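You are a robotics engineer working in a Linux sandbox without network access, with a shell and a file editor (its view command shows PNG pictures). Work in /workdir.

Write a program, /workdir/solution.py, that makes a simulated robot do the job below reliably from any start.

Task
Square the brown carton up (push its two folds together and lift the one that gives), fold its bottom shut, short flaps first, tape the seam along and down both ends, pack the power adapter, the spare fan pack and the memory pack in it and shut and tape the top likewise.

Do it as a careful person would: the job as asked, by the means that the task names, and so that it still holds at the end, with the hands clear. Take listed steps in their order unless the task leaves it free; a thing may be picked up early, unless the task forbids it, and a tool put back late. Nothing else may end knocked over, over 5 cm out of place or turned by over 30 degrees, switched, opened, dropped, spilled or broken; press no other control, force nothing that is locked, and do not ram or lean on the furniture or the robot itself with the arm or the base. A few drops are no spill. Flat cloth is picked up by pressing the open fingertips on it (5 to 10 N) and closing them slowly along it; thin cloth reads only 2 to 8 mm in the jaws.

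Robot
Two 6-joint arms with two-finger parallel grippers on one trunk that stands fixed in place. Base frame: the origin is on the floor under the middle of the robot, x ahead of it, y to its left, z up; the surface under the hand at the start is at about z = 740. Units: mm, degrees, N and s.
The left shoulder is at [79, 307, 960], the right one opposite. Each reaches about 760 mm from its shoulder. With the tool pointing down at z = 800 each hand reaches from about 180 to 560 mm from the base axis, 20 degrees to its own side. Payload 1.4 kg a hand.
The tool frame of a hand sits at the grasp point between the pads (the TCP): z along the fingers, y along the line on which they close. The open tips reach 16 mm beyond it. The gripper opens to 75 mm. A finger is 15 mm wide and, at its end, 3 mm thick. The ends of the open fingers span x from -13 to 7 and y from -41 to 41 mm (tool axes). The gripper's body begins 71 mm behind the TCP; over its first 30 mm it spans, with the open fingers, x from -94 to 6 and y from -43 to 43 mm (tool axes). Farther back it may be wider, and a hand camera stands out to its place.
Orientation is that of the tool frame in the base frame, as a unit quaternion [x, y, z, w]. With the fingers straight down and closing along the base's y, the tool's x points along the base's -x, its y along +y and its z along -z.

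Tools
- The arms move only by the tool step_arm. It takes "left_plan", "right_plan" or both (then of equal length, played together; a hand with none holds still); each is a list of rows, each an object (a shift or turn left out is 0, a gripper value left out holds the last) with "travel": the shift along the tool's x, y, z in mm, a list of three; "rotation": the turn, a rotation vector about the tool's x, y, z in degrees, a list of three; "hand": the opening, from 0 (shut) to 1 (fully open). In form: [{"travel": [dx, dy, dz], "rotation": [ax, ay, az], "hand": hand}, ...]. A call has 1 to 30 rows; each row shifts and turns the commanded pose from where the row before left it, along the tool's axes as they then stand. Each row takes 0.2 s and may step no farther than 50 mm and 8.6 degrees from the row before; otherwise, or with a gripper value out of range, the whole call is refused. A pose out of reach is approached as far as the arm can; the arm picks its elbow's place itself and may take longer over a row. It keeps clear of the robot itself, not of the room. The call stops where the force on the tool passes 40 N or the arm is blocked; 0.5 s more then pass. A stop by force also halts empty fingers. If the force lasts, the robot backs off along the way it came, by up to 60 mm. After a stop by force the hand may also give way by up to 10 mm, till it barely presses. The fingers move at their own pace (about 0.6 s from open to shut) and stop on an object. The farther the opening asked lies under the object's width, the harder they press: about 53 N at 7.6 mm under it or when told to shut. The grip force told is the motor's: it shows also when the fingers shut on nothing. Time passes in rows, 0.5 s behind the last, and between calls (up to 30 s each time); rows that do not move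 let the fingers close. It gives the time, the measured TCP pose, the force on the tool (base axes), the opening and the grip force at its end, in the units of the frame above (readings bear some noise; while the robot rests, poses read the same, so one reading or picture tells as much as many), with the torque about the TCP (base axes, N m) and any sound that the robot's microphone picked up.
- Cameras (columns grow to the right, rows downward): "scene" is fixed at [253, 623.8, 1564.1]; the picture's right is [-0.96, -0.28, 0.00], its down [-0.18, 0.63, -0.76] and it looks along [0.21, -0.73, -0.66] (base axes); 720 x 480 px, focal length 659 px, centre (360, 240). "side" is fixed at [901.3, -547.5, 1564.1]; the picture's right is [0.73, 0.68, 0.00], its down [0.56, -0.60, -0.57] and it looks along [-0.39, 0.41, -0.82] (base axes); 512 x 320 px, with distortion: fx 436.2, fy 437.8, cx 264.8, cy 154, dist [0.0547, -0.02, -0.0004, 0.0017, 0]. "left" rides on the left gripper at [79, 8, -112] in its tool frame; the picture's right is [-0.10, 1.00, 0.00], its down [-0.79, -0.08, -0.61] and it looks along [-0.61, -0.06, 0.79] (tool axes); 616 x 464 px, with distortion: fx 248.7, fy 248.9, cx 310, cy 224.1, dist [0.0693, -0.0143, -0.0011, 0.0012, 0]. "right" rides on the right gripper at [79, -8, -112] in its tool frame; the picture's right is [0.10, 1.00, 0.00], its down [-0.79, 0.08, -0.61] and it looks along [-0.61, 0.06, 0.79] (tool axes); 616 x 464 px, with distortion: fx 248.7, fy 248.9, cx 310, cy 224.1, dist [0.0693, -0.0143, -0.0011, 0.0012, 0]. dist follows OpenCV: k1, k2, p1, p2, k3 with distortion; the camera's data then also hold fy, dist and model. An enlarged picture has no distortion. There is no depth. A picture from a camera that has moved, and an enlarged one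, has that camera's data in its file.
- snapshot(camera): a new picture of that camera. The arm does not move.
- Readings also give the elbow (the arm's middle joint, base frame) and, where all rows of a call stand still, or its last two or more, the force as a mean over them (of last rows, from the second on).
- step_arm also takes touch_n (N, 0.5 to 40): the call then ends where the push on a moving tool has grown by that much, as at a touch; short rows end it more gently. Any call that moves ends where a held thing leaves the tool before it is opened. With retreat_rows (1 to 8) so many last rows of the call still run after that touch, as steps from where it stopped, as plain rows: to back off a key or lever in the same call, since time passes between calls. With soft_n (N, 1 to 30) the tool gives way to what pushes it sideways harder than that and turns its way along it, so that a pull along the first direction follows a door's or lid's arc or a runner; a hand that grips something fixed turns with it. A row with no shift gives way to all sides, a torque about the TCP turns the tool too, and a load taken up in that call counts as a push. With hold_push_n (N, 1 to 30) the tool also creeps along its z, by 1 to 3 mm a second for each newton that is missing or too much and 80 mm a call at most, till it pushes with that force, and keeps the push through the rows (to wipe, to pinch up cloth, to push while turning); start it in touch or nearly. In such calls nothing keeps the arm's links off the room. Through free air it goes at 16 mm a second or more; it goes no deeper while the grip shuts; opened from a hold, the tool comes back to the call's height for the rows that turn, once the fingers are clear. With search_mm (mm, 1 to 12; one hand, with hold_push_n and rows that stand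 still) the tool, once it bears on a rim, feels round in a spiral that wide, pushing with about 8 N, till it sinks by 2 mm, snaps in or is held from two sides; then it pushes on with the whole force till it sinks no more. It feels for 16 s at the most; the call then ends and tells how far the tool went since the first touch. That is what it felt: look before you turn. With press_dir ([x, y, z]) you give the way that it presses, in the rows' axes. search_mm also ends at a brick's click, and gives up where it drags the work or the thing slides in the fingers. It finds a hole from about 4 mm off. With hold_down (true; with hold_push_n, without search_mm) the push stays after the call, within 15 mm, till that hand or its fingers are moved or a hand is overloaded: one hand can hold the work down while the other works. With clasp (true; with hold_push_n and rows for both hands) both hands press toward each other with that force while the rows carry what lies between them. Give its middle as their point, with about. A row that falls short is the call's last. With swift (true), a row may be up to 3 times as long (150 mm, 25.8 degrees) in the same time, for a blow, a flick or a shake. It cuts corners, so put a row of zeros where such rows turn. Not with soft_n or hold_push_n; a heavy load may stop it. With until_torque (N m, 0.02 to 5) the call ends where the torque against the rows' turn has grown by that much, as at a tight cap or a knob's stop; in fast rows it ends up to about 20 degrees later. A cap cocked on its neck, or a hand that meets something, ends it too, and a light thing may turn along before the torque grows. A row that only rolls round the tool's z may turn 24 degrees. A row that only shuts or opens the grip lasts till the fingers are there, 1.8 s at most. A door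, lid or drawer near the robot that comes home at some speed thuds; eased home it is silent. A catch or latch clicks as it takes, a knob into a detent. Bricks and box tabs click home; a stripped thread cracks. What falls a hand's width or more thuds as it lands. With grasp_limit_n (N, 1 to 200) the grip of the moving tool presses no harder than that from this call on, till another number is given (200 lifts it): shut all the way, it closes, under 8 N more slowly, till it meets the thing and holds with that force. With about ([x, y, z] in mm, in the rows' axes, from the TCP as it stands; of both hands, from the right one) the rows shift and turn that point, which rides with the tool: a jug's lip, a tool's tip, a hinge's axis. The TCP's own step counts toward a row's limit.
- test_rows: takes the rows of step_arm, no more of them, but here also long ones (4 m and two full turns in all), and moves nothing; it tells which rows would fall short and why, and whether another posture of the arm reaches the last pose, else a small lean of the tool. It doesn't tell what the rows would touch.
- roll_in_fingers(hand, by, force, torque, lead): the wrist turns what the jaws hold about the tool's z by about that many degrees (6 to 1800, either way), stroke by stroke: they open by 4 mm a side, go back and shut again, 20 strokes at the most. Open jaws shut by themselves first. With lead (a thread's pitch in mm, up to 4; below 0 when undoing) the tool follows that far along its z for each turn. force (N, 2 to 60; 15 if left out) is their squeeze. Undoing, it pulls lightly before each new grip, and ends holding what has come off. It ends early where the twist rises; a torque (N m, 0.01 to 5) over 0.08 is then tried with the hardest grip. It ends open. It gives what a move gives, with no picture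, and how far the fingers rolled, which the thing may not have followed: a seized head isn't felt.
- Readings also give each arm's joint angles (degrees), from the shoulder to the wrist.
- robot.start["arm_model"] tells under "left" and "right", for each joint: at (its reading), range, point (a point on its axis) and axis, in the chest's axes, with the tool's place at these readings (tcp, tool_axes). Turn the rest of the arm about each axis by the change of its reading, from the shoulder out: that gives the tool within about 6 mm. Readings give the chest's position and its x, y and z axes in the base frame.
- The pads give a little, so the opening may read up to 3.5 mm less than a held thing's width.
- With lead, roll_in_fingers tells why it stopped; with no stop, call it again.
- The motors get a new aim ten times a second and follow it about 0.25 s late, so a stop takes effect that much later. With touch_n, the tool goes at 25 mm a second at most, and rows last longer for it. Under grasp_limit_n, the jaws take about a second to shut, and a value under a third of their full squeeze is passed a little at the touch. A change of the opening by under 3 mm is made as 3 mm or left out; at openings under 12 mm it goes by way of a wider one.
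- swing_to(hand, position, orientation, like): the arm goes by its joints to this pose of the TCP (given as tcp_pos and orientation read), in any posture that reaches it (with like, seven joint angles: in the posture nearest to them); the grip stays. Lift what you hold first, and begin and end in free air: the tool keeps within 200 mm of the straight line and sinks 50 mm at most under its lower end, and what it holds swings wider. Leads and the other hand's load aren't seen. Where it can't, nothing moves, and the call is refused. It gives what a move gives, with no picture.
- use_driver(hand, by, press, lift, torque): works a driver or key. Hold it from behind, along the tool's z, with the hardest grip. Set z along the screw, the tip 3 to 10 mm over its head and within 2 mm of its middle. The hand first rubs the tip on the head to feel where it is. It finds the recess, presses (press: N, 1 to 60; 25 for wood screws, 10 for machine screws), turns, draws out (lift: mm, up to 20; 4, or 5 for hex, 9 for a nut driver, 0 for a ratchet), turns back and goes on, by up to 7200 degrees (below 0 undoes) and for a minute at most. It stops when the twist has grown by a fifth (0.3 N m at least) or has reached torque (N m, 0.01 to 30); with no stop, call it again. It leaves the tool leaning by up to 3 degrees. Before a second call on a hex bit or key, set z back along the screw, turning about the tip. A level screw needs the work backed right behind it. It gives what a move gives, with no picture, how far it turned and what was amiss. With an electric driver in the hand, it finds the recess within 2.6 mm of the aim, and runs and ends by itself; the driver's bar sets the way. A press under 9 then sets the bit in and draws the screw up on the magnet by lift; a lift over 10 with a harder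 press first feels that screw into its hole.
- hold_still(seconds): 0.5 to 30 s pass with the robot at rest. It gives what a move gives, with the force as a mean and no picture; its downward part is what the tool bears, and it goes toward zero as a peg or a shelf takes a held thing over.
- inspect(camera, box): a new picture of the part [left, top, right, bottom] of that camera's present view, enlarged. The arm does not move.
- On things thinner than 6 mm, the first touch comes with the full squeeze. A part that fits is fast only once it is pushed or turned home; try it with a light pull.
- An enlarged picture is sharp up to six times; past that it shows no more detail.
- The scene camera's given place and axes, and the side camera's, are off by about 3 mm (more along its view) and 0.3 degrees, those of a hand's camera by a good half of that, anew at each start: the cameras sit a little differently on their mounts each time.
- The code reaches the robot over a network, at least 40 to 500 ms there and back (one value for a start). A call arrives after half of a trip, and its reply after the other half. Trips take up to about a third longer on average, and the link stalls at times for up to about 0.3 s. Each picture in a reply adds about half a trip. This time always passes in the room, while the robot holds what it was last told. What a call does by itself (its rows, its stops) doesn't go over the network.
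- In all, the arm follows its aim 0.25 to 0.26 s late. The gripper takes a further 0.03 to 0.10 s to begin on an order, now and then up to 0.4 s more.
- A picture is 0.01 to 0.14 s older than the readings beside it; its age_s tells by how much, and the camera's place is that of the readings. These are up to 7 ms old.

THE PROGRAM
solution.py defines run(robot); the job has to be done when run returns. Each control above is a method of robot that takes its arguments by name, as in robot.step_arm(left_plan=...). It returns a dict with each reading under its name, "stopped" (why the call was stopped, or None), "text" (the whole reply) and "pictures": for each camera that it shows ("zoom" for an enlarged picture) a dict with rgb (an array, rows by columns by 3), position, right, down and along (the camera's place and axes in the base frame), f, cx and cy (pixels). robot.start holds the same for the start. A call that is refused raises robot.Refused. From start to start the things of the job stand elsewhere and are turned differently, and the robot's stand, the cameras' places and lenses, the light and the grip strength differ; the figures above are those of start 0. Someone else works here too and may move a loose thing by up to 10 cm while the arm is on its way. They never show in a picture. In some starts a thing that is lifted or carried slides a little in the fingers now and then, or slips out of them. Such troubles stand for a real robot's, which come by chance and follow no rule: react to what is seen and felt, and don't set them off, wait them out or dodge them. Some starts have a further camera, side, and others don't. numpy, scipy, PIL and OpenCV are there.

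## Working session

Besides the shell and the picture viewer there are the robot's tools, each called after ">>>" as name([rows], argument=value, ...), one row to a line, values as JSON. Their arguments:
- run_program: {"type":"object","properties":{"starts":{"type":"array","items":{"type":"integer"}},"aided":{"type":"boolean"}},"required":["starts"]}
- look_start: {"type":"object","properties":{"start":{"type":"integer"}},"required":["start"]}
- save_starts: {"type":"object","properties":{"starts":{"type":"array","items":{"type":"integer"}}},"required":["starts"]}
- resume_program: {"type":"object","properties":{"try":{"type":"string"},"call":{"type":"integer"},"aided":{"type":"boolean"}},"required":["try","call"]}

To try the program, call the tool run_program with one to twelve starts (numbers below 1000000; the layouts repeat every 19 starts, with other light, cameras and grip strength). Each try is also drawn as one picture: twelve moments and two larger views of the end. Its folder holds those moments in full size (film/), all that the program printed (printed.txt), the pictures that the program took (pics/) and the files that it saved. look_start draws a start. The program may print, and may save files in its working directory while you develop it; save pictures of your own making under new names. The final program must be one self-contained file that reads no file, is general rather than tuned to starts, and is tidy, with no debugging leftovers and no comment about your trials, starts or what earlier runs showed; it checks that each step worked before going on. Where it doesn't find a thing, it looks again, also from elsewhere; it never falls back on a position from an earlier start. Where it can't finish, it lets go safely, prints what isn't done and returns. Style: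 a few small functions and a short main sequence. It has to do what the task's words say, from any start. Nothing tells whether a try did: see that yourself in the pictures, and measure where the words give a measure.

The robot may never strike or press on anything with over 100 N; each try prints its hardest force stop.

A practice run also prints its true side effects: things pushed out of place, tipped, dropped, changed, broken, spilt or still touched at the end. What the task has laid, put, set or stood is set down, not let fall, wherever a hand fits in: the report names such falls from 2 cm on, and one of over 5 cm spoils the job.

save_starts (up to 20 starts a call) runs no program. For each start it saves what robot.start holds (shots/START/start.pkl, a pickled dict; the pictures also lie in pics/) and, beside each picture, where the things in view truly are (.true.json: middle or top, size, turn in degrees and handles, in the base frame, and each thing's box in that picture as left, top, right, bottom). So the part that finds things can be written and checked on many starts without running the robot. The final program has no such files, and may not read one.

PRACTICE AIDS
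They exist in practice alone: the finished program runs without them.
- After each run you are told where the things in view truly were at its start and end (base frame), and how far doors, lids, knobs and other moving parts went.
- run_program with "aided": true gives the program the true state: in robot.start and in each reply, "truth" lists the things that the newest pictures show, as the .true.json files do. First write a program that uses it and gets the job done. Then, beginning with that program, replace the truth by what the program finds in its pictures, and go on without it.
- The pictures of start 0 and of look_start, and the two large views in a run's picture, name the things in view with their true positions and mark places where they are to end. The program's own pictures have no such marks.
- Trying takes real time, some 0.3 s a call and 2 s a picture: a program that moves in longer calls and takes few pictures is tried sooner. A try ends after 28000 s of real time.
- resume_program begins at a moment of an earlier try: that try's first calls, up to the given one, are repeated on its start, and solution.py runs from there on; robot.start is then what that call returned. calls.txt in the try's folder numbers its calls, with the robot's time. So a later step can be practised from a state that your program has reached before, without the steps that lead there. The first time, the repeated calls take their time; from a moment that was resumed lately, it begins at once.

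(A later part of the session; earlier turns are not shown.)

```bash
cd /workdir && cat src/d_cell.py src/e_look.py src/z_dbg.py dev/x1.py
```

```text
# ---------------------------------------------------------------- the work cell

TOP = 748.0
FOUND = np.array([20, 20, 0.7, 0.4, 0.4, 10])
ROLLER = np.array([141.5, -50.5, 0])
BOARD_SHAPE = [block((-180, y, -1), (180, y + 220, 0)) for y in (-440, -220, 0, 220)]
GUN_SHAPE = [drum(36, 9, 54, -24, 24), block((-152, -29, -16), (-30, -6, 16)), drum(*ROLLER[:2], 12, -24, 24, 8)]
PACKS = (('fan pack', blue_colours, (85, 56, 26)), ('power adapter', black_colours, (108, 46, 30)), ('memory pack', green_colours, (92, 44, 20)))


class Cell:
    """The robot and the things before it."""

    def __init__(self, robot):
        self.robot, self.last, self.heard = robot, robot.start, ''
        self.dice = np.random.default_rng(0)
        self.arms = {name: Arm(self, name) for name in SIDE}
        self.left, self.right, self.scene = self.arms['left'], self.arms['right'], SceneCamera()
        self.board = Thing(self, 'board', board_colours, BOARD_SHAPE, range(-12, 13, 4))
        self.carton = Carton(self)
        self.gun = Thing(self, 'tape gun', gun_colours, GUN_SHAPE, range(0, 360, 12), 5.2, (20, -5, -3))
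        self.packs = [Thing(self, name, colours, [CORNERS * size / 2], range(0, 180, 15), 1.0) for name, colours, size in PACKS]
        self.belief = Belief()
        for eye in (self.left, self.right, self.scene):
            self.belief.reset(eye, eye.SPREAD)

    def play(self, paths, widths, **options):
        """Run equally long paths of joint angles, one set a row. Returns False if a touch that was asked for ended them."""
        for first in range(0, len(next(iter(paths.values()))), 30):
            plans = {arm.name + '_plan': arm.rows(path[first:first + 30], widths.get(arm)) for arm, path in paths.items()}
            self.last = self.robot.step_arm(**plans, **options)
            self.heard += ''.join(line for line in self.last['text'].splitlines() if 'heard' in line)
            short = [arm for arm in paths if f'{arm.name} hand out of reach' in self.last['text']]
            for arm in self.arms.values() if self.last['stopped'] else short:
                arm.follow_reading()
            if self.last['stopped'] and 'touch_n' in options:
                return False
            if self.last['stopped'] or short:
                raise Trouble(f'a move was stopped: {self.last["stopped"] or "out of reach"}')
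        return True

    def move(self, goals, step=30.0, turn=7.0, widths=None, **options):
        """Move one or both hands straight through the poses given for them."""
        paths = {arm: [arm.aim] for arm in goals}
        for poses in zip(*goals.values()):
            legs = [(path, path[-1], T) for path, T in zip(paths.values(), poses)]
            rows = int(max(rows_between(A, B, step, turn) for _, A, B in legs)) + 1
            for path, A, B in legs:
                path += [between(A, B, (k + 1) / rows) for k in range(rows)]
        return self.play({arm: arm.joints(np.array(path[1:])) for arm, path in paths.items()}, widths or {}, **options)

    def loose_things(self):
        held = [arm.held for arm in self.arms.values()]
        return [thing for thing in [self.carton, self.gun] + self.packs if thing.place is not None and thing not in held]

    def obstacles(self, but=()):
        """Boxes round the table, the robot's stand, the card that leans behind the board, and the things."""
        boxes = [box_around(np.eye(4), points) for points in (block((-500, -2000, 0), (2000, 2000, TOP)), BEAM, POLE)]
        if self.board.place is not None:
            boxes.append(box_around(self.board.place @ pose((197, 0, 0), rot(Y, 24)), block((0, -600, -50), (300, 600, 380))))
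        return boxes + [thing.box() for thing in self.loose_things() if thing not in but]

    def on_board(self, points, margin):
        if self.board.place is None:
            return np.ones(np.shape(points)[:-1], bool)
        return (np.abs(apply(inv(self.board.place), points)[..., :2]) < (180 - margin, 440 - margin)).all(-1)

    def view(self, eye):
        self.last = {**self.last, **self.robot.snapshot(camera=eye.name)}
        return self.prepared(eye, self.last['pictures'][eye.name])

    def prepared(self, eye, picture):
        """The view of a picture, with the robot marked in it and the board's colour taken from it."""
        view = View(eye, picture)
        view.hide(BEAM, 2)
        for arm in self.arms.values():
            view.hide_arm(arm)
            if arm.held is not None:
                arm.held.place = arm.place @ inv(arm.hold)
        view.inside = view.free
        return view

    def single_out(self, view, thing):
        view.free = view.inside.copy()
        for other in [self.carton, self.gun] + self.packs:
            if other is not thing and other.place is not None:
                view.hide(apply(other.place, other.skin()), 3)
        if self.board.place is not None:
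            spots = np.stack(np.meshgrid(np.arange(-160, 161, 16), np.arange(-420, 421, 20), 0), -1)[:, :, 0]
            pixels = view.project(apply(self.board.place, spots))
            colours = sample(view.rgb, pixels)[sample(view.free, pixels) > 0.99]
            if len(colours) > 10:
                view.ground = commonest(colours)

    def see(self, view, thing, near=None, reach=160):
        """Measure a thing in a view, and search round about if it is not where it was believed.

        Returns how far off the thing may still be, as seen from that camera: without bound if it was not seen."""
        self.single_out(view, thing)
        fit = self.belief.fit(view, thing, thing.place) if thing.place is not None else None
        if fit is None or not thing.matches(fit):
            before = self.belief.covariance.copy(), dict(self.belief.spans)
            self.belief.reset(thing, np.r_[FOUND, np.full(len(thing.values), 2.0)])
            places = likely_places(view, thing, thing.place if near is None else near, reach)
            fits = [(self.belief.fit(view, thing, T), T) for T in places]
            found, place = max(fits, key=lambda pair: pair[0].share * pair[0].count, default=(None, None))
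            if found is None or not thing.matches(found):
                self.belief.covariance, self.belief.spans = before
                return math.inf
            fit, thing.place = found, place
        self.belief.update(view, thing, fit)
        x, y, *_, yaw = np.diag(fit.covariance)[:6]
        return math.sqrt(x + y + yaw * (thing.radius / 57) ** 2)


# ---------------------------------------------------------------- looking for things

TURNS = np.array([rot(Z, way) @ rot(Y, lean) @ rot(Z, roll - way) @ DOWN for lean in range(0, 76, 15)
                  for way in np.linspace(0, 360, 1 + lean // 3, endpoint=False) for roll in range(0, 360, 20)])
SIGHT = unit((-0.22, 0, 1))
LYING = np.array([[0, 0, -1.0], [1, 0, 0], [0, -1, 0]])
SURE = 3.0
PUSHED = (8, 8, 0.5, 0.3, 0.3, 4)


def viewpoint(arm, thing, target, distance, tried=(), along=None):
    """Joint angles from which the hand's camera has a free view of the target: near by, but unlike those tried."""
    T = pose(target, TURNS) @ pose(-distance * SIGHT - (79, 0, -112))
    q = arm.joints(T)
    T, q = T[joint_margin(q) > 8], q[joint_margin(q) > 8]
    eyes = apply(T, (79, 0, -112))
    rays = np.linspace(eyes, target, 10)[:-1]
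    others, radii = arm.other.balls(arm.other.q)
    gaps = [(cdist(rays.reshape(-1, 3), others) - radii - 40).min(1).reshape(rays.shape[:-1])]
    gaps += [box_gap(rays, box) - 15 for box in arm.cell.obstacles(but=[thing])[1:]]
    cost = np.linalg.norm((q - arm.order) * LEVERS, axis=1) + 30 * np.maximum(-np.min(gaps, (0, 1)), 0)
    cost += 100 * np.maximum(35 - arm.clearance(q), 0)
    cost += 2500 * (1 - (target - eyes) / distance @ unit(-Z if along is None else along))
    for earlier in tried:
        cost += 15 * np.maximum(80 - np.linalg.norm((q - earlier) * (1, 1, 1, 1, 1.5, 0.6), axis=1), 0)
    if len(q) == 0:
        raise Trouble(f'the {arm.name} hand cannot get a view of the {thing.name}')
    return q[cost.argmin()]


def lying_at(thing, x, y, yaw=0.0):
    return flat_pose(x, y, TOP + (29 if thing is thing.cell.gun else thing.skin()[:, 2].max()), yaw)


def find(arm, thing, distance=260, along=None, tried=None):
    """Look with a hand's camera, from one place after another, till the thing's place is known well."""
    cell, tried = arm.cell, [] if tried is None else tried
    if thing.place is not None:
        cell.belief.loosen(thing, PUSHED)
    spots = itertools.cycle((0.3, -0.3, 0) if arm is cell.left else (-0.3, 0.3, 0))
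    for attempt in range(7):
        near = thing.place
        if near is None or (attempt > 3 and thing is not cell.carton):
            near = lying_at(thing, *apply(cell.board.place, (0, 900 * next(spots), 0))[:2])
        tried.append(viewpoint(arm, thing, near[:3, 3], distance + 25 * attempt, tried, along))
        arm.go(arm.tool(tried[-1]))
        if cell.see(cell.view(arm), thing, near, 250) < SURE:
            return
        if attempt % 2:
            cell.see(cell.view(cell.scene), thing, near, 450)
    raise Trouble(f'the {thing.name} is not found')


def glance(thing, *eyes):
    """Measure a thing anew with cameras that stay where they are. Tells whether that was enough."""
    cell = thing.cell
    cell.belief.loosen(thing, PUSHED)
    return any(cell.see(cell.view(eye), thing) < SURE for eye in eyes)


def rest(arm, width=None):
    arm.go(pose((290, 400 * SIDE[arm.name], 990), rot(Z, 20 * SIDE[arm.name]) @ DOWN), width)


def find_flat_carton(cell):
    """Search the table before the robot with the scene camera, then with the hands' cameras."""
    near, tried = pose((450, -150, TOP + 6), LYING), []
    view = cell.prepared(cell.scene, cell.last['pictures']['scene'])
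    for arm in (cell.right, cell.left) * 3:
        if cell.see(view, cell.carton, near, 350) < 10:
            return
        tried.append(viewpoint(arm, cell.carton, near[:3, 3], 420, tried))
        arm.go(arm.tool(tried[-1]))
        view = cell.view(arm)
        if cell.see(view, cell.carton, near, 350) > 10:
            rest(arm)
            view = cell.view(cell.scene)
    raise Trouble('the carton is not found')


def calibrate(arm, looks=4):
    """Look at the flat carton from many sides, which shows the errors of the arm's readings."""
    cell, tried, seen = arm.cell, [], 0
    while seen < looks:
        if len(tried) > 2 * looks:
            raise Trouble(f'the {arm.name} camera does not see the carton')
        tried.append(viewpoint(arm, cell.carton, cell.carton.place[:3, 3], 340, tried, (0.3, -0.3 * SIDE[arm.name], -1)))
        arm.go(arm.tool(tried[-1]))
        view = cell.view(arm)
        seen += cell.see(view, cell.carton) < SURE
        cell.see(view, cell.board)


def survey(cell):
    find_flat_carton(cell)
    cell.board.place = flat_pose(*cell.carton.place[:2, 3], TOP, 0)
    cell.belief.reset(cell.board, (40, 40, 0.5, 0.1, 0.1, 4))
    for arm in (cell.left, cell.right):
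        rest(arm)
    view = cell.view(cell.scene)
    cell.see(view, cell.board)
    for thing in cell.packs + [cell.gun]:
        cell.see(view, thing, lying_at(thing, *cell.board.place[:2, 3]), 480)
    for arm, things in ((cell.right, [cell.gun]), (cell.left, cell.packs)):
        calibrate(arm)
        for thing in things:
            find(arm, thing, 300)
        rest(arm)


# ================================================================ DEBUG (not in the final program)
import builtins, glob, pickle, traceback, time
from PIL import Image
np.set_printoptions(precision=1, suppress=True, linewidth=220)
_log = open('log.txt', 'w')
def log(*a):
    builtins.print(*a, file=_log, flush=True)
def print(*a):
    builtins.print(*a); log('PRINT', *a)
NAMES = {'fan pack': 'spare fan pack', 'power adapter': 'power adapter', 'memory pack': 'memory pack', 'tape gun': 'red tape gun', 'board': 'grey work board'}
class Counted:
    def __init__(self, robot, n=0):
        self._r, self.n, self.start, self.Refused = robot, n, robot.start, robot.Refused
    def __getattr__(self, k):
        f = getattr(self._r, k)
        def call(**a):
            self.n += 1
            r = f(**a)
            x = [l for l in r['text'].split('\n') if l and not l.startswith(('time', 'left_', 'right_', 'chest', 'left j', 'right j', 'taken', 'stops so', 'truth', 'picture', 'scene', 'left:', 'right:'))]
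            if x and k == 'step_arm': log('      [%d]' % self.n, ' / '.join(x)[:200])
            return r
        return call
def truth(cell):
    return {t['name'].replace('brown carton ', ''): t for t in cell.last.get('truth') or []}
def carton_truth(cell):
    T = truth(cell)
    if 'brown carton' not in T: return None
    Zs = [unit(T[k]['axis']) for k in ('left wall', 'right wall', 'back wall') if k in T]
    Xs = [s * unit(T[k]['axis']) for k, s in (('back bottom flap', -1), ('front bottom flap', 1), ('back top flap', 1), ('front top flap', -1)) if k in T]
    ws = [T[k]['now'] for k in ('left wall', 'right wall') if k in T] + [180 - T[k]['now'] for k in ('back wall',) if k in T]
    if not Zs or not Xs: return None
    R = aim(Zs[0], Xs[0]); w = np.mean(ws)
    C = pose(np.array(T['brown carton']['centre']) - 76.7 * R[:, 1] * sin(w) - 75 * R[:, 0] * cos(w), R)
    fl = [T.get(f'{a} {b} flap', {}).get('now', np.nan) for b in ('bottom', 'top') for a in ('left', 'right', 'front', 'back')]
    if R[2, 2] < -0.5:
        return C @ pose(R=rot(X, 180)), np.array([w - 90] + [fl[k] for k in (4, 5, 7, 6, 0, 1, 3, 2)])
    return C, np.array([90 - w] + fl)
def against_truth(thing):
    cell = thing.cell
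    if thing.place is None: return 'unknown'
    if thing is cell.carton:
        t = carton_truth(cell)
        if t is None: return f'at {thing.place[:3, 3]} {thing.values.round()}'
        return f'at {t[0][:3, 3].round()} y{heading(t[0]):.0f} err {nudge_between(t[0], thing.place)} true {t[1].round()} est {thing.values.round()}'
    t = truth(cell).get(NAMES[thing.name])
    if t is None: return f'at {thing.place[:3, 3]} y{heading(thing.place):.0f}'
    return f"at {t['centre']} tilt {t['tilt']} err {thing.place[:3, 3] - t['centre']} {(heading(thing.place) - t['yaw'] + 45) % 90 - 45:.1f}"
_pics = [0]
def overlay(v, things, text=''):
    im = (v.rgb * (0.6 + 0.4 * v.inside[..., None])).astype(np.uint8).copy()
    for t in things:
        if t.place is None: continue
        parts = [apply(inv(v.place) @ t.place, p) for p in t.parts()]
        e, s, n = outline(v, parts, 5)
        for p in outline_pixels(v, parts, e, s): cv2.circle(im, (int(round(p[0])), int(round(p[1]))), 1, (255, 0, 255), -1)
    cv2.putText(im, text, (5, im.shape[0] - 8), 0, 0.7, (255, 255, 0), 2)
    return im
def state_of(cell):
    items = {i.name: i for i in [cell.left, cell.right, cell.scene, cell.board, cell.carton, cell.gun] + cell.packs}
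    plain = lambda o: {k: v for k, v in o.__dict__.items() if k not in ('cell', 'colours', 'held', 'shape', 'yaws', 'robot', 'arms', 'left', 'right', 'scene', 'board', 'carton', 'gun', 'packs', 'belief')}
    d = dict(items={k: plain(v) for k, v in items.items()}, cell=plain(cell), cov=cell.belief.covariance, spans={k.name: v for k, v in cell.belief.spans.items()},
             held={a.name: a.held and a.held.name for a in cell.arms.values()}, n=cell.robot.n)
    d['cell']['last'] = {k: v for k, v in cell.last.items() if k != 'pictures'}
    return d
def restore(cell, d):
    items = {i.name: i for i in [cell.left, cell.right, cell.scene, cell.board, cell.carton, cell.gun] + cell.packs}
    for k, v in d['items'].items(): items[k].__dict__.update(v)
    cell.__dict__.update(d['cell']); cell.belief.covariance = d['cov']; cell.belief.spans = {items[k]: v for k, v in d['spans'].items()}
    for k, v in d['held'].items(): cell.arms[k].held = v and items[v]
    cell.robot.n = d['n']
def checkpoint(cell, name):
    pickle.dump(state_of(cell), open(f'cp_{name}.pkl', 'wb')); log('CHECKPOINT', name, cell.robot.n, 't', cell.last['time'])
def begin(robot, cp=None):
    cell = Cell(Counted(robot))
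    if cp: restore(cell, pickle.load(open(glob.glob(f'/workdir/runs/{cp[0]}*/cp_{cp[1]}.pkl')[0], 'rb')))
    return cell
_see, _update, _prepared = Cell.see, Belief.update, Cell.prepared
def prepared(self, eye, picture):
    v = _prepared(self, eye, picture); v.picture = picture
    return v
def update(self, view, thing, fit):
    view.fit = fit; _update(self, view, thing, fit)
def see(self, view, thing, *a, **k):
    view.fit = None; before = pickle.dumps(dict(state=state_of(self), picture=view.picture, thing=thing.name, eye=view.eye.name, args=a, options=k))
    ok = _see(self, view, thing, *a, **k); _pics[0] += 1
    log(f'   see{_pics[0]} [{self.robot.n}] {view.eye.name} {thing.name}', f'{view.fit.share:.2f}/{view.fit.count} doubt {ok:.1f} {against_truth(thing)}' if ok < 1e9 else 'NO')
    Image.fromarray(overlay(view, [thing], f'{_pics[0]} {thing.name} {ok:.1f}')).save(f's{_pics[0]:03d}.jpg', quality=88)
    if ok > 1e9 or KEEP: open(f's{_pics[0]:03d}.pkl', 'wb').write(before)
    return ok
KEEP = True
Cell.see, Belief.update, Cell.prepared = see, update, prepared
def shot(cell, camera='scene', point=None, half=250):
    r = cell.robot.snapshot(camera=camera); p = r['pictures'][camera]
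    if point is not None:
        v = View(cell.scene, p); u, w = v.project(np.array(point, float)); H, W = p['rgb'].shape[:2]
        a = min(half * p['f'] / np.linalg.norm(np.array(point) - p['position']), W / 2); b = a * H / W
        u, w = np.clip(u, a, W - a), np.clip(w, b, H - b)
        p = cell.robot.inspect(camera=camera, box=[int(u - a), int(w - b), int(u + a), int(w + b)])['pictures']['zoom']
    _pics[0] += 1; Image.fromarray(p['rgb']).save(f's{_pics[0]:03d}.jpg', quality=88); log(f'   shot{_pics[0]}')
VERBOSE = [False]
_play = Cell.play
def play(self, paths, widths, **options):
    try:
        return _play(self, paths, widths, **options)
    finally:
        if VERBOSE[0]:
            t = carton_truth(self); C = t[0] if t else self.carton.place
            o = ''
            for a in paths:
                p = apply(inv(C) @ a.place @ inv(a.hold), ROLLER) if a.held is self.gun else apply(inv(C), a.tip)
                o += f' {a.name[0]} {p.round()} F{(C[:3, :3].T @ a.force).round()} w{a.width:.0f}'
            log(f'     [{self.robot.n}]' + o, '|', '' if t is None else f'{C[:3, 3].round()} y{heading(C):.0f} t{np.degrees(np.arccos(min(1, np.abs(C[2, :3]).max()))):.0f} ' + ' '.join(f'{v:.0f}' for v in t[1]))
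Cell.play = play
def run(robot):
    cell = begin(robot)
    try:
        survey(cell); checkpoint(cell, 'surveyed')
        for t in cell.packs: find(cell.left, t)
        find(cell.right, cell.gun)
        log(cell.left.errors, cell.right.errors)
    except Exception: log(traceback.format_exc())
```

```bash
cd /workdir/dev && for f in cart.py gunx.py e5.py e10.py e17.py e20.py; do echo "#### $f"; cat $f; done
```

```text
#### cart.py

def carton_truth(g, r=None):
    """Carton frame from the truth: X along the seam, Z toward the bottom flaps."""
    T = truth(g, r); c = np.array(T['brown carton']['centre'], float)
    Z = None
    for k in ('left wall', 'right wall', 'back wall'):
        if k in T: Z = unit(T[k]['axis'])
    X = None
    if 'back bottom flap' in T: X = -unit(T['back bottom flap']['axis'])
    elif 'front bottom flap' in T: X = unit(T['front bottom flap']['axis'])
    elif 'back top flap' in T: X = unit(T['back top flap']['axis'])
    elif 'front top flap' in T: X = -unit(T['front top flap']['axis'])
    if Z is None or X is None: return None
    R = aim(Z, X)
    w = math.radians(np.mean(walls(g)) if r is None and walls(g) else 90)
    return pose(c - 76.7 * (R[:, 1] * math.sin(w) + R[:, 0] * math.cos(w)), R)
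def cshow(g, tag='', r=None):
    C = carton_truth(g, r); T = truth(g, r)
    fl = ' '.join(f"{''.join(w[0] for w in k.split()[:2])}={t['now']:.0f}" for k, t in sorted(T.items()) if 'now' in t)
    print(tag, None if C is None else (C[:3, 3], C[:3, 0] * 100, C[:3, 2] * 100), fl, 'F', g.force('left'), g.force('right'))
    return C

def flap_at(end, a, r, along=0.0, off=5.0):
    """Point on the outside of a flap in the carton frame, and the way to push it. end: (+-1,0) short, (0,+-1) long."""
    e = np.array([end[0], end[1], 0.0]); t = math.radians(a); Z = np.array([0, 0, 1.0])
    hinge = e * (111.75, 76.7, 0) + Z * (41.5 if end[0] else 45.5)
    n = e * math.cos(t) + Z * math.sin(t)
    return hinge + r * (Z * math.cos(t) - e * math.sin(t)) + off * n + along * np.abs(e[[1, 0, 2]]), -n
def press(hand, C, R, p, F=(0, 0, 0), offset=(0, 0, 16)):
    T = eased(hand, apply(C, p), C[:3, :3] @ R, offset, margin=12)
    return pushing(hand, T, C[:3, :3] @ np.asarray(F, float))
def fold(hand, C, R, end, a, r=55, along=0, k=4.5):
    p, d = flap_at(end, a, r, along)
    return press(hand, C, R, p, d * k * 55 / r * np.clip(0.35 + a / 140, 0, 1) * (a > 0))
def wedge(hand, C, R, end, a, along=0.0, slope=41, s=22, T0=None, lean=22):
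    """Command that holds a flap at angle a with a steep push on its edge."""
    T0 = T0 or (240 if end[0] else 420)
    e = np.array([end[0], end[1], 0.0]); Z = np.array([0, 0, 1.0])
    g = math.radians(max(a, slope))
    p = flap_at(end, a, 76, along, 0)[0] + s * (e * math.sin(g) - Z * math.cos(g)) + 4 * (e * math.cos(g) + Z * math.sin(g))
    lean = math.radians(np.clip(90 - a, 0, lean))
    F = T0 * np.clip(0.4 + a / 25, 0, 1) / ((76 if a < slope else 76 - s) * max(math.sin(math.radians(a) + lean), 0.3))
    return press(hand, C, R, p, F * (-e * math.sin(lean) - Z * math.cos(lean)))
def watch(g, C, tag='', limit=25):
    N = cshow(g, tag)
    if N is not None and (np.linalg.norm(N[:3, 3] - C[:3, 3]) > limit or np.linalg.norm(rotvec(N[:3, :3] @ C[:3, :3].T)) > 12 or abs(np.mean(walls(g)) - 88) > 14):
        zoom(g, 'side', C[:3, 3] + (0, 0, 50), 300); raise SystemExit
    return N
def cshow(g, tag='', r=None):
    C = carton_truth(g, r); T = truth(g, r)
    fl = ' '.join(f"{''.join(w[0] for w in k.split()[:2])}={t['now']:.0f}" for k, t in sorted(T.items()) if 'now' in t and ('bottom' in k or abs(t['now']) > 3 and 'top' in k))
    print(tag, None if C is None else f"{C[:3, 3].round()} y{math.degrees(math.atan2(C[1, 0], C[0, 0])):.0f} t{math.degrees(math.acos(min(1, C[2, 2]))):.0f} w{np.mean(walls(g)):.0f}", fl, 'F', g.force('left').round(), g.force('right').round())
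    return C
#### gunx.py

ROLLER = np.array([141.5, -50.5, 0])
def gun_cmd(G, HOLD, F=(0, 0, 0)):
    T = G @ HOLD
    q = joints_for('right', T)
    assert joint_margin('right', T) > 0, q
    tau = jacobian('right', q, apply(G, (20, -5, -3)))[:3].T @ (0, 0, 5.2) + jacobian('right', q, apply(G, ROLLER))[:3].T @ F
    return link_frames('right', q + np.degrees(tau / STIFFNESS))[-1]
def gun_at(p, nose, yaw=0):
    R = rot('z', yaw) @ rot('y', nose) @ rot('x', 90)
    return pose(np.array(p) - R @ ROLLER, R)
def gshow(g, HOLD, tag=''):
    G = g.read('right') @ inv(HOLD); T = truth(g); t = T.get('red tape gun', {}); c = T.get('brown carton', {})
    print(tag, 'roller', apply(G, ROLLER), 'nose', round(math.degrees(math.atan2(-G[2, 0], G[2, 1]))), 'F', g.force('right'), 'L', g.read('left')[:3, 3], g.force('left'), 'gun', t.get('centre'), G[:3, 3], 'c', c.get('centre'), c.get('yaw'),
          [l for l in g.last['text'].split('\n') if not l.startswith(('time', 'left_', 'right_', 'chest', 'left j', 'right j', 'taken'))])
def gun_hold(tilt, x=-50, sign=1):
    t = math.radians(tilt)
    return tip_at((x, -17.5, -14), aim((math.sin(t), 0, -math.cos(t)), (sign, 0, 0)))
def on_path(s, gap=0.0, top=47.5, end=113.5):
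    """Roller's middle and the way it presses, s mm along the tape (0 = middle of the seam)."""
    r = 12 + gap; a = abs(s); e = np.sign(s) or 1
    t = np.clip((a - end) / 19, 0, 1) * math.pi / 2
    n = np.array([e * math.sin(t), 0, math.cos(t)])
    return np.array([e * min(a, end), 0, top - max(a - end - 19, 0)]) + r * n, -n
def nose_at(s): return np.interp(s, (-135, -110, -40, 100, 125), (96, 78, 58, 48, 42))
def rol(g, C, H, p, nose, F=(0, 0, 0)):
    return gun_cmd(C @ gun_at(p, nose, 180), H, C[:3, :3] @ np.array(F, float))
def tshow(g, C, H, tag):
    G = inv(C) @ g.read('right') @ inv(H)
    t = truth(g).get('red tape gun'); d = t and C[:3, :3].T @ (t['centre'] - (C @ G)[:3, 3])
    print(f'{tag} roller {apply(G, ROLLER)} nose {math.degrees(math.atan2(-G[2, 0], G[2, 1])):.0f} ax {G[[0, 2], 2] * 57.3} Fc {C[:3, :3].T @ g.force("right") + (0, 0, 5.2)} true-read {d}')
    x = [l for l in g.last['text'].split('\n') if not l.startswith(('time', 'left_', 'right_', 'chest', 'left j', 'right j', 'taken', 'stops so', 'heard'))]
    if x: print('     ', x)
def fixcmd(g, H):
    import glob
    B = pickle.load(open(glob.glob('/workdir/runs/042*/cp_held.pkl')[0], 'rb'))[1]['cmd']['right']
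    g.cmd['right'] = gun_cmd(B @ inv(H), H) @ inv(B) @ g.cmd['right']
def hold(g, hand, F, rows=15):
    d = g.read(hand)[:3, :3].T @ (0, 0, -1)
    return g.play({hand: [g.cmd[hand]] * rows}, hold_push_n=F, press_dir=d.tolist(), hold_down=True)
def guess(g, h):
    T = g.read(h); q = joints_for(h, T)
    w = np.r_[g.force(h), 1000 * np.array(g.last[h + '_torque'])]
    g.cmd[h] = link_frames(h, q - np.degrees(jacobian(h, q, T[:3, 3]).T @ w / STIFFNESS))[-1]
def leave(g, h, T):
    guess(g, h); g.move(**{h: T}); g.cmd[h] = g.read(h)
def lookat(hand, eye, target):
    d = unit(np.array(target, float) - eye)
    R = aim(d, (0, 0, -1)) @ rot('y', 37.7)
    return pose(eye - R @ (79, 8 * SIDE[hand], -112), R)
def endwall(g, C, H):
    leave(g, 'left', press('left', C, aim((-0.5, 0.7, -0.5), (0, 0, -1)), (50, -130, 110)))
    g.move(right=[rol(g, C, H, (170, 0, 110), 60), rol(g, C, H, (-130, 60, 110), 80)])
    g.move(left=[press('left', C, aim((-0.7, 0.3, -0.7), (0, 0, -1)), (200, -50, 130)), lookat('left', apply(C, (330, 0, 190)), apply(C, (110, 0, 0)))], grips={'left': 75})
    snap(g, 'left')
#### e5.py

def run(robot):
    g, _ = begin(robot)
    c = np.array(truth(g)['brown carton']['centre'])
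    RL = aim((0.2, -0.65, -1), (-1, 0, 0))
    L = lambda dy, z: tip_at((c[0] - 5, c[1] + 112 + dy, z), RL)
    RR = aim((0.15, 0.0, -1), (-1, 0, 0))
    Rr = lambda dy, z: tip_at((c[0] - 5, c[1] - 265 + dy, z), RR)
    g.move(L(15, 830), Rr(-10, 830), grips={'left': 0, 'right': 0})
    g.move(L(15, 745), Rr(-10, 742), step=15); brief(g)
    g.move(L(-3, 748), Rr(-10, 750), step=15); brief(g)
    A = g.read('left')
    g.move(pushing('left', A, (0, -2, -10)), Rr(20, 750), step=8); brief(g, 'touch')
    B = g.read('right')
    for F, dz in ((8, 0), (12, 8), (16, 12), (20, 16), (24, 20)):
        g.move(pushing('left', A, (0, -F * 0.7, -10)), pushing('right', pose((0, 0, dz)) @ B, (0, F, 0)), step=10); brief(g, (F, dz))
        if max(walls(g)) > 4 or abs(g.read('right')[1, 3] - B[1, 3]) > 25: break
    arc = lambda a, r=150: pose((0, 150 - r * math.cos(math.radians(a)), r * math.sin(math.radians(a)) - 5)) @ B
    for a, F in ((12, 15), (20, 10), (30, 6), (45, 3), (60, 2), (75, 2), (90, 2), (105, 2)):
        g.move(pushing('left', A, (0, -F * 0.7, -6)), pushing('right', arc(a), (0, F, 0)), step=10); brief(g, a)
    g.move(right=pushing('right', arc(110), (0, 2, -4)), step=10); brief(g, 110)
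    checkpoint(g, 'up', A=A, B=B, c=c)
    g.move(left=[pose((0, 0, 5)) @ A, pose((-40, 120, 70)) @ A, pose((-100, 220, 150)) @ A], step=20); brief(g, 'left off')
    for top in (125, 140, 155):
        for a in range(110, top + 1, 15):
            g.move(right=pushing('right', arc(a), (0, 1, -4)), step=10); brief(g, a)
        g.move(right=[arc(a, 150) for a in range(top, 99, -15)] + [arc(80, 190)], step=10); brief(g, 'released')
        g.last = robot.hold_still(seconds=5); g.robot.n += 1; brief(g)
        checkpoint(g, f'set{top}', c=c)
        a = walls(g)[0]
        if a > 85: break
        g.move(right=[arc(a - 15, 190), arc(a - 15, 150), pushing('right', arc(a), (0, 1, -4)), pushing('right', arc(95), (0, 1, -4))], step=10); brief(g, 'again')
    tshow(g, zoom(g, 'side', c + (0, -75, 50), 320))
#### e10.py
def run(robot):
    g, s = begin(robot, ('013', 'set155'))
    C0 = cshow(g)
    Z = np.array([0, 0, 1.0]); X = np.array([1.0, 0, 0])
    def stand(p, yaw, lift=0): return pose((p[0], p[1], 748 + 121 + lift), rot('z', yaw))
    C1 = stand((385, -150), 125)
    H = max((tip_at((0, -76.7, 88), aim(-Z - 1.3 * X, f * (X - Z))) for f in (1, -1)), key=lambda H: min(joint_margin('left', C @ H) for C in (C0, C1)))
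    hinge = pose((0, -76.7, 45.5)); B = C0 @ hinge @ pose(R=rot('x', 27)) @ inv(hinge)
    print([joints_for('left', C @ H) for C in (B, between(B, C1, .5), C1)])
    Cg = C0; C0 = B
    g.move(left=[pose((0, 0, 30)) @ C0 @ H @ pose((0, 0, -70)), pose((0, 0, -25)) @ C0 @ H @ pose((0, 0, -60))], right=[pose((-30, -130, 40)) @ g.cmd['right']] * 2, grips={'left': 60}); cshow(g)
    g.move(left=pose((0, 0, -15)) @ C0 @ H, step=12); cshow(g); show(g)
    g.move(left=C0 @ H, step=4, grips={'left': 0}, grasp_limit_n=40); cshow(g); show(g)
    zoom(g, 'side', C0[:3, 3], 300)
    g.grip('left', 0); up = pose((0, 0, 930 - C0[2, 3])) @ C0; g.move(left=up @ H, step=10); cshow(g); show(g)
    g.last = g.robot.hold_still(seconds=2); show(g)
    zoom(g, 'side', C0[:3, 3], 300)
    for t in (0.33, 0.66, 1):
        g.move(left=between(up, pose((0, 0, 50)) @ C1, t) @ H, step=12, turn=4); cshow(g, t); show(g)
    zoom(g, 'side', C0[:3, 3], 300)
    g.move(left=C1 @ H, step=6); cshow(g); show(g)
    g.grip('left', 40); cshow(g)
    g.move(left=C1 @ H @ pose((0, 0, -70)), step=15); cshow(g)
    checkpoint(g, 'P1')
    zoom(g, 'side', C0[:3, 3], 300)
#### e17.py
def run(robot):
    try: go(robot)
    except SystemExit: print('ABORT')
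def go(robot):
    g, s = begin(robot, ('024', 'P1'))
    C = cshow(g)
    g.move(left=[pose((0, 0, 30)) @ g.cmd['left'], pose((-60, 130, 30)) @ g.cmd['left']])
    for e in (1, -1):
        R = aim((0.47 * e, -0.05, -1), (0, 1, 0))
        W = lambda a: wedge('right', C, R, (e, 0), a, 15)
        g.move(right=[press('right', C, R, (-130, 60, 150)), press('right', C, R, (e * 130, 15, 150)), press('right', C, R, (e * 130, 15, 105))][e < 0:], grips={'right': 0}); watch(g, C)
        for a in (0, 15, 30, 45, 60, 75, 90):
            g.move(right=[W(max(0, a - 7.5)), W(a)], step=8); watch(g, C, a)
            if a == 30: zoom(g, 'side', C[:3, 3] + (0, 0, 50), 300)
        g.move(right=[W(70), press('right', C, R, (e * 100, 15, 100)), press('right', C, R, (e * 110, 15, 140))], step=15); C = watch(g, C, 'off')
    checkpoint(g, 'short')
    zoom(g, 'side', C[:3, 3] + (0, 0, 50), 300)
#### e20.py
def run(robot):
    try: go(robot)
    except SystemExit: print('ABORT')
def tip(g, h='right'):
    N = carton_truth(g)
    return apply(inv(N) @ g.read(h), (0, 0, 16)).round().tolist() if N is not None else None
def go(robot):
    g, s = begin(robot, ('032', 'short'))
    C = cshow(g)
    RR = aim((0, 0.0, -1), (0, 1, 0))
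    P = lambda x, z, F=(0, 0, 0): press('right', C, RR, (x, 22, z), F)
    g.move(right=[P(0, 150), P(125, 140), P(125, 105)], grips={'right': 75}); watch(g, C)
    g.move(right=[P(120, 90), P(102, 72, (0, 0, -2)), P(98, 58, (0, 0, -3)), P(96, 45, (0, 0, -4))], step=8); watch(g, C)
    g.move(right=P(96, 5, (0, 0, -4)), step=8); watch(g, C)
    for w in (45, 10):
        g.move(right=[P(116 - w / 2, 3, (0, 0, -4))] * 4, step=4, grips={'right': w}, grasp_limit_n=30); watch(g, C, g.width('right'))
    g.move(right=[P(96, 10)] * 3, step=8, grips={'right': 75}); watch(g, C, g.width('right'))
    g.move(right=[P(96, 50), P(100, 145)], step=12); C = watch(g, C)
    RH = aim((0, -0.3, -1), (0, 1, 0))
    H = lambda a: wedge('right', C, RH, (-1, 0), a, -22, slope=0, s=18)
    g.move(right=[press('right', C, RH, (-95, -22, 140)), press('right', C, RH, (-95, -22, 110))], grips={'right': 0})
    g.move(right=[H(40), H(60), H(80), H(95)], step=8); C = watch(g, C)
    checkpoint(g, 'creased')
    for e in (1, -1):
        R = aim((-0.8, 0.45 * e, -0.38), (0, 0, -1))
        F = lambda a: wedge('left', C, R, (0, e), a, 55, slope=60, s=20, lean=16, T0=420)
        g.move(left=[press('left', C, R, (150, 60 * e, 150)), press('left', C, R, (55, 97 * e, 150)), press('left', C, R, (55, 97 * e, 125))], grips={'left': 0})
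        for a in (0, 15, 30, 45, 60, 75, 90):
            g.move(left=[F(max(0, a - 7.5)), F(a)], step=8); watch(g, C, (a, tip(g, 'left')))
        zoom(g, 'side', C[:3, 3] + (0, 0, 50), 300)
        if e > 0:
            g.move(right=[press('right', C, RH, (-60, -22, 150)), press('right', C, RH, (-160, 60, 150))]); watch(g, C, 'right off')
        for k in range(2 * (e > 0)):
            g.move(left=[F(60), press('left', C, R, (55, 50 * e, 115))], step=10); watch(g, C, 'released')
            g.move(left=[F(50), F(70), F(92)], step=10); watch(g, C, 'again')
            if k: g.last = g.robot.hold_still(seconds=20); cshow(g)
        g.move(left=[F(60), press('left', C, R, (55, 50 * e, 115)), press('left', C, R, (100, 40 * e, 150))], step=10); C = watch(g, C, 'released')
        checkpoint(g, f'long{e}')
    zoom(g, 'side', C[:3, 3] + (0, 0, 50), 300)
```

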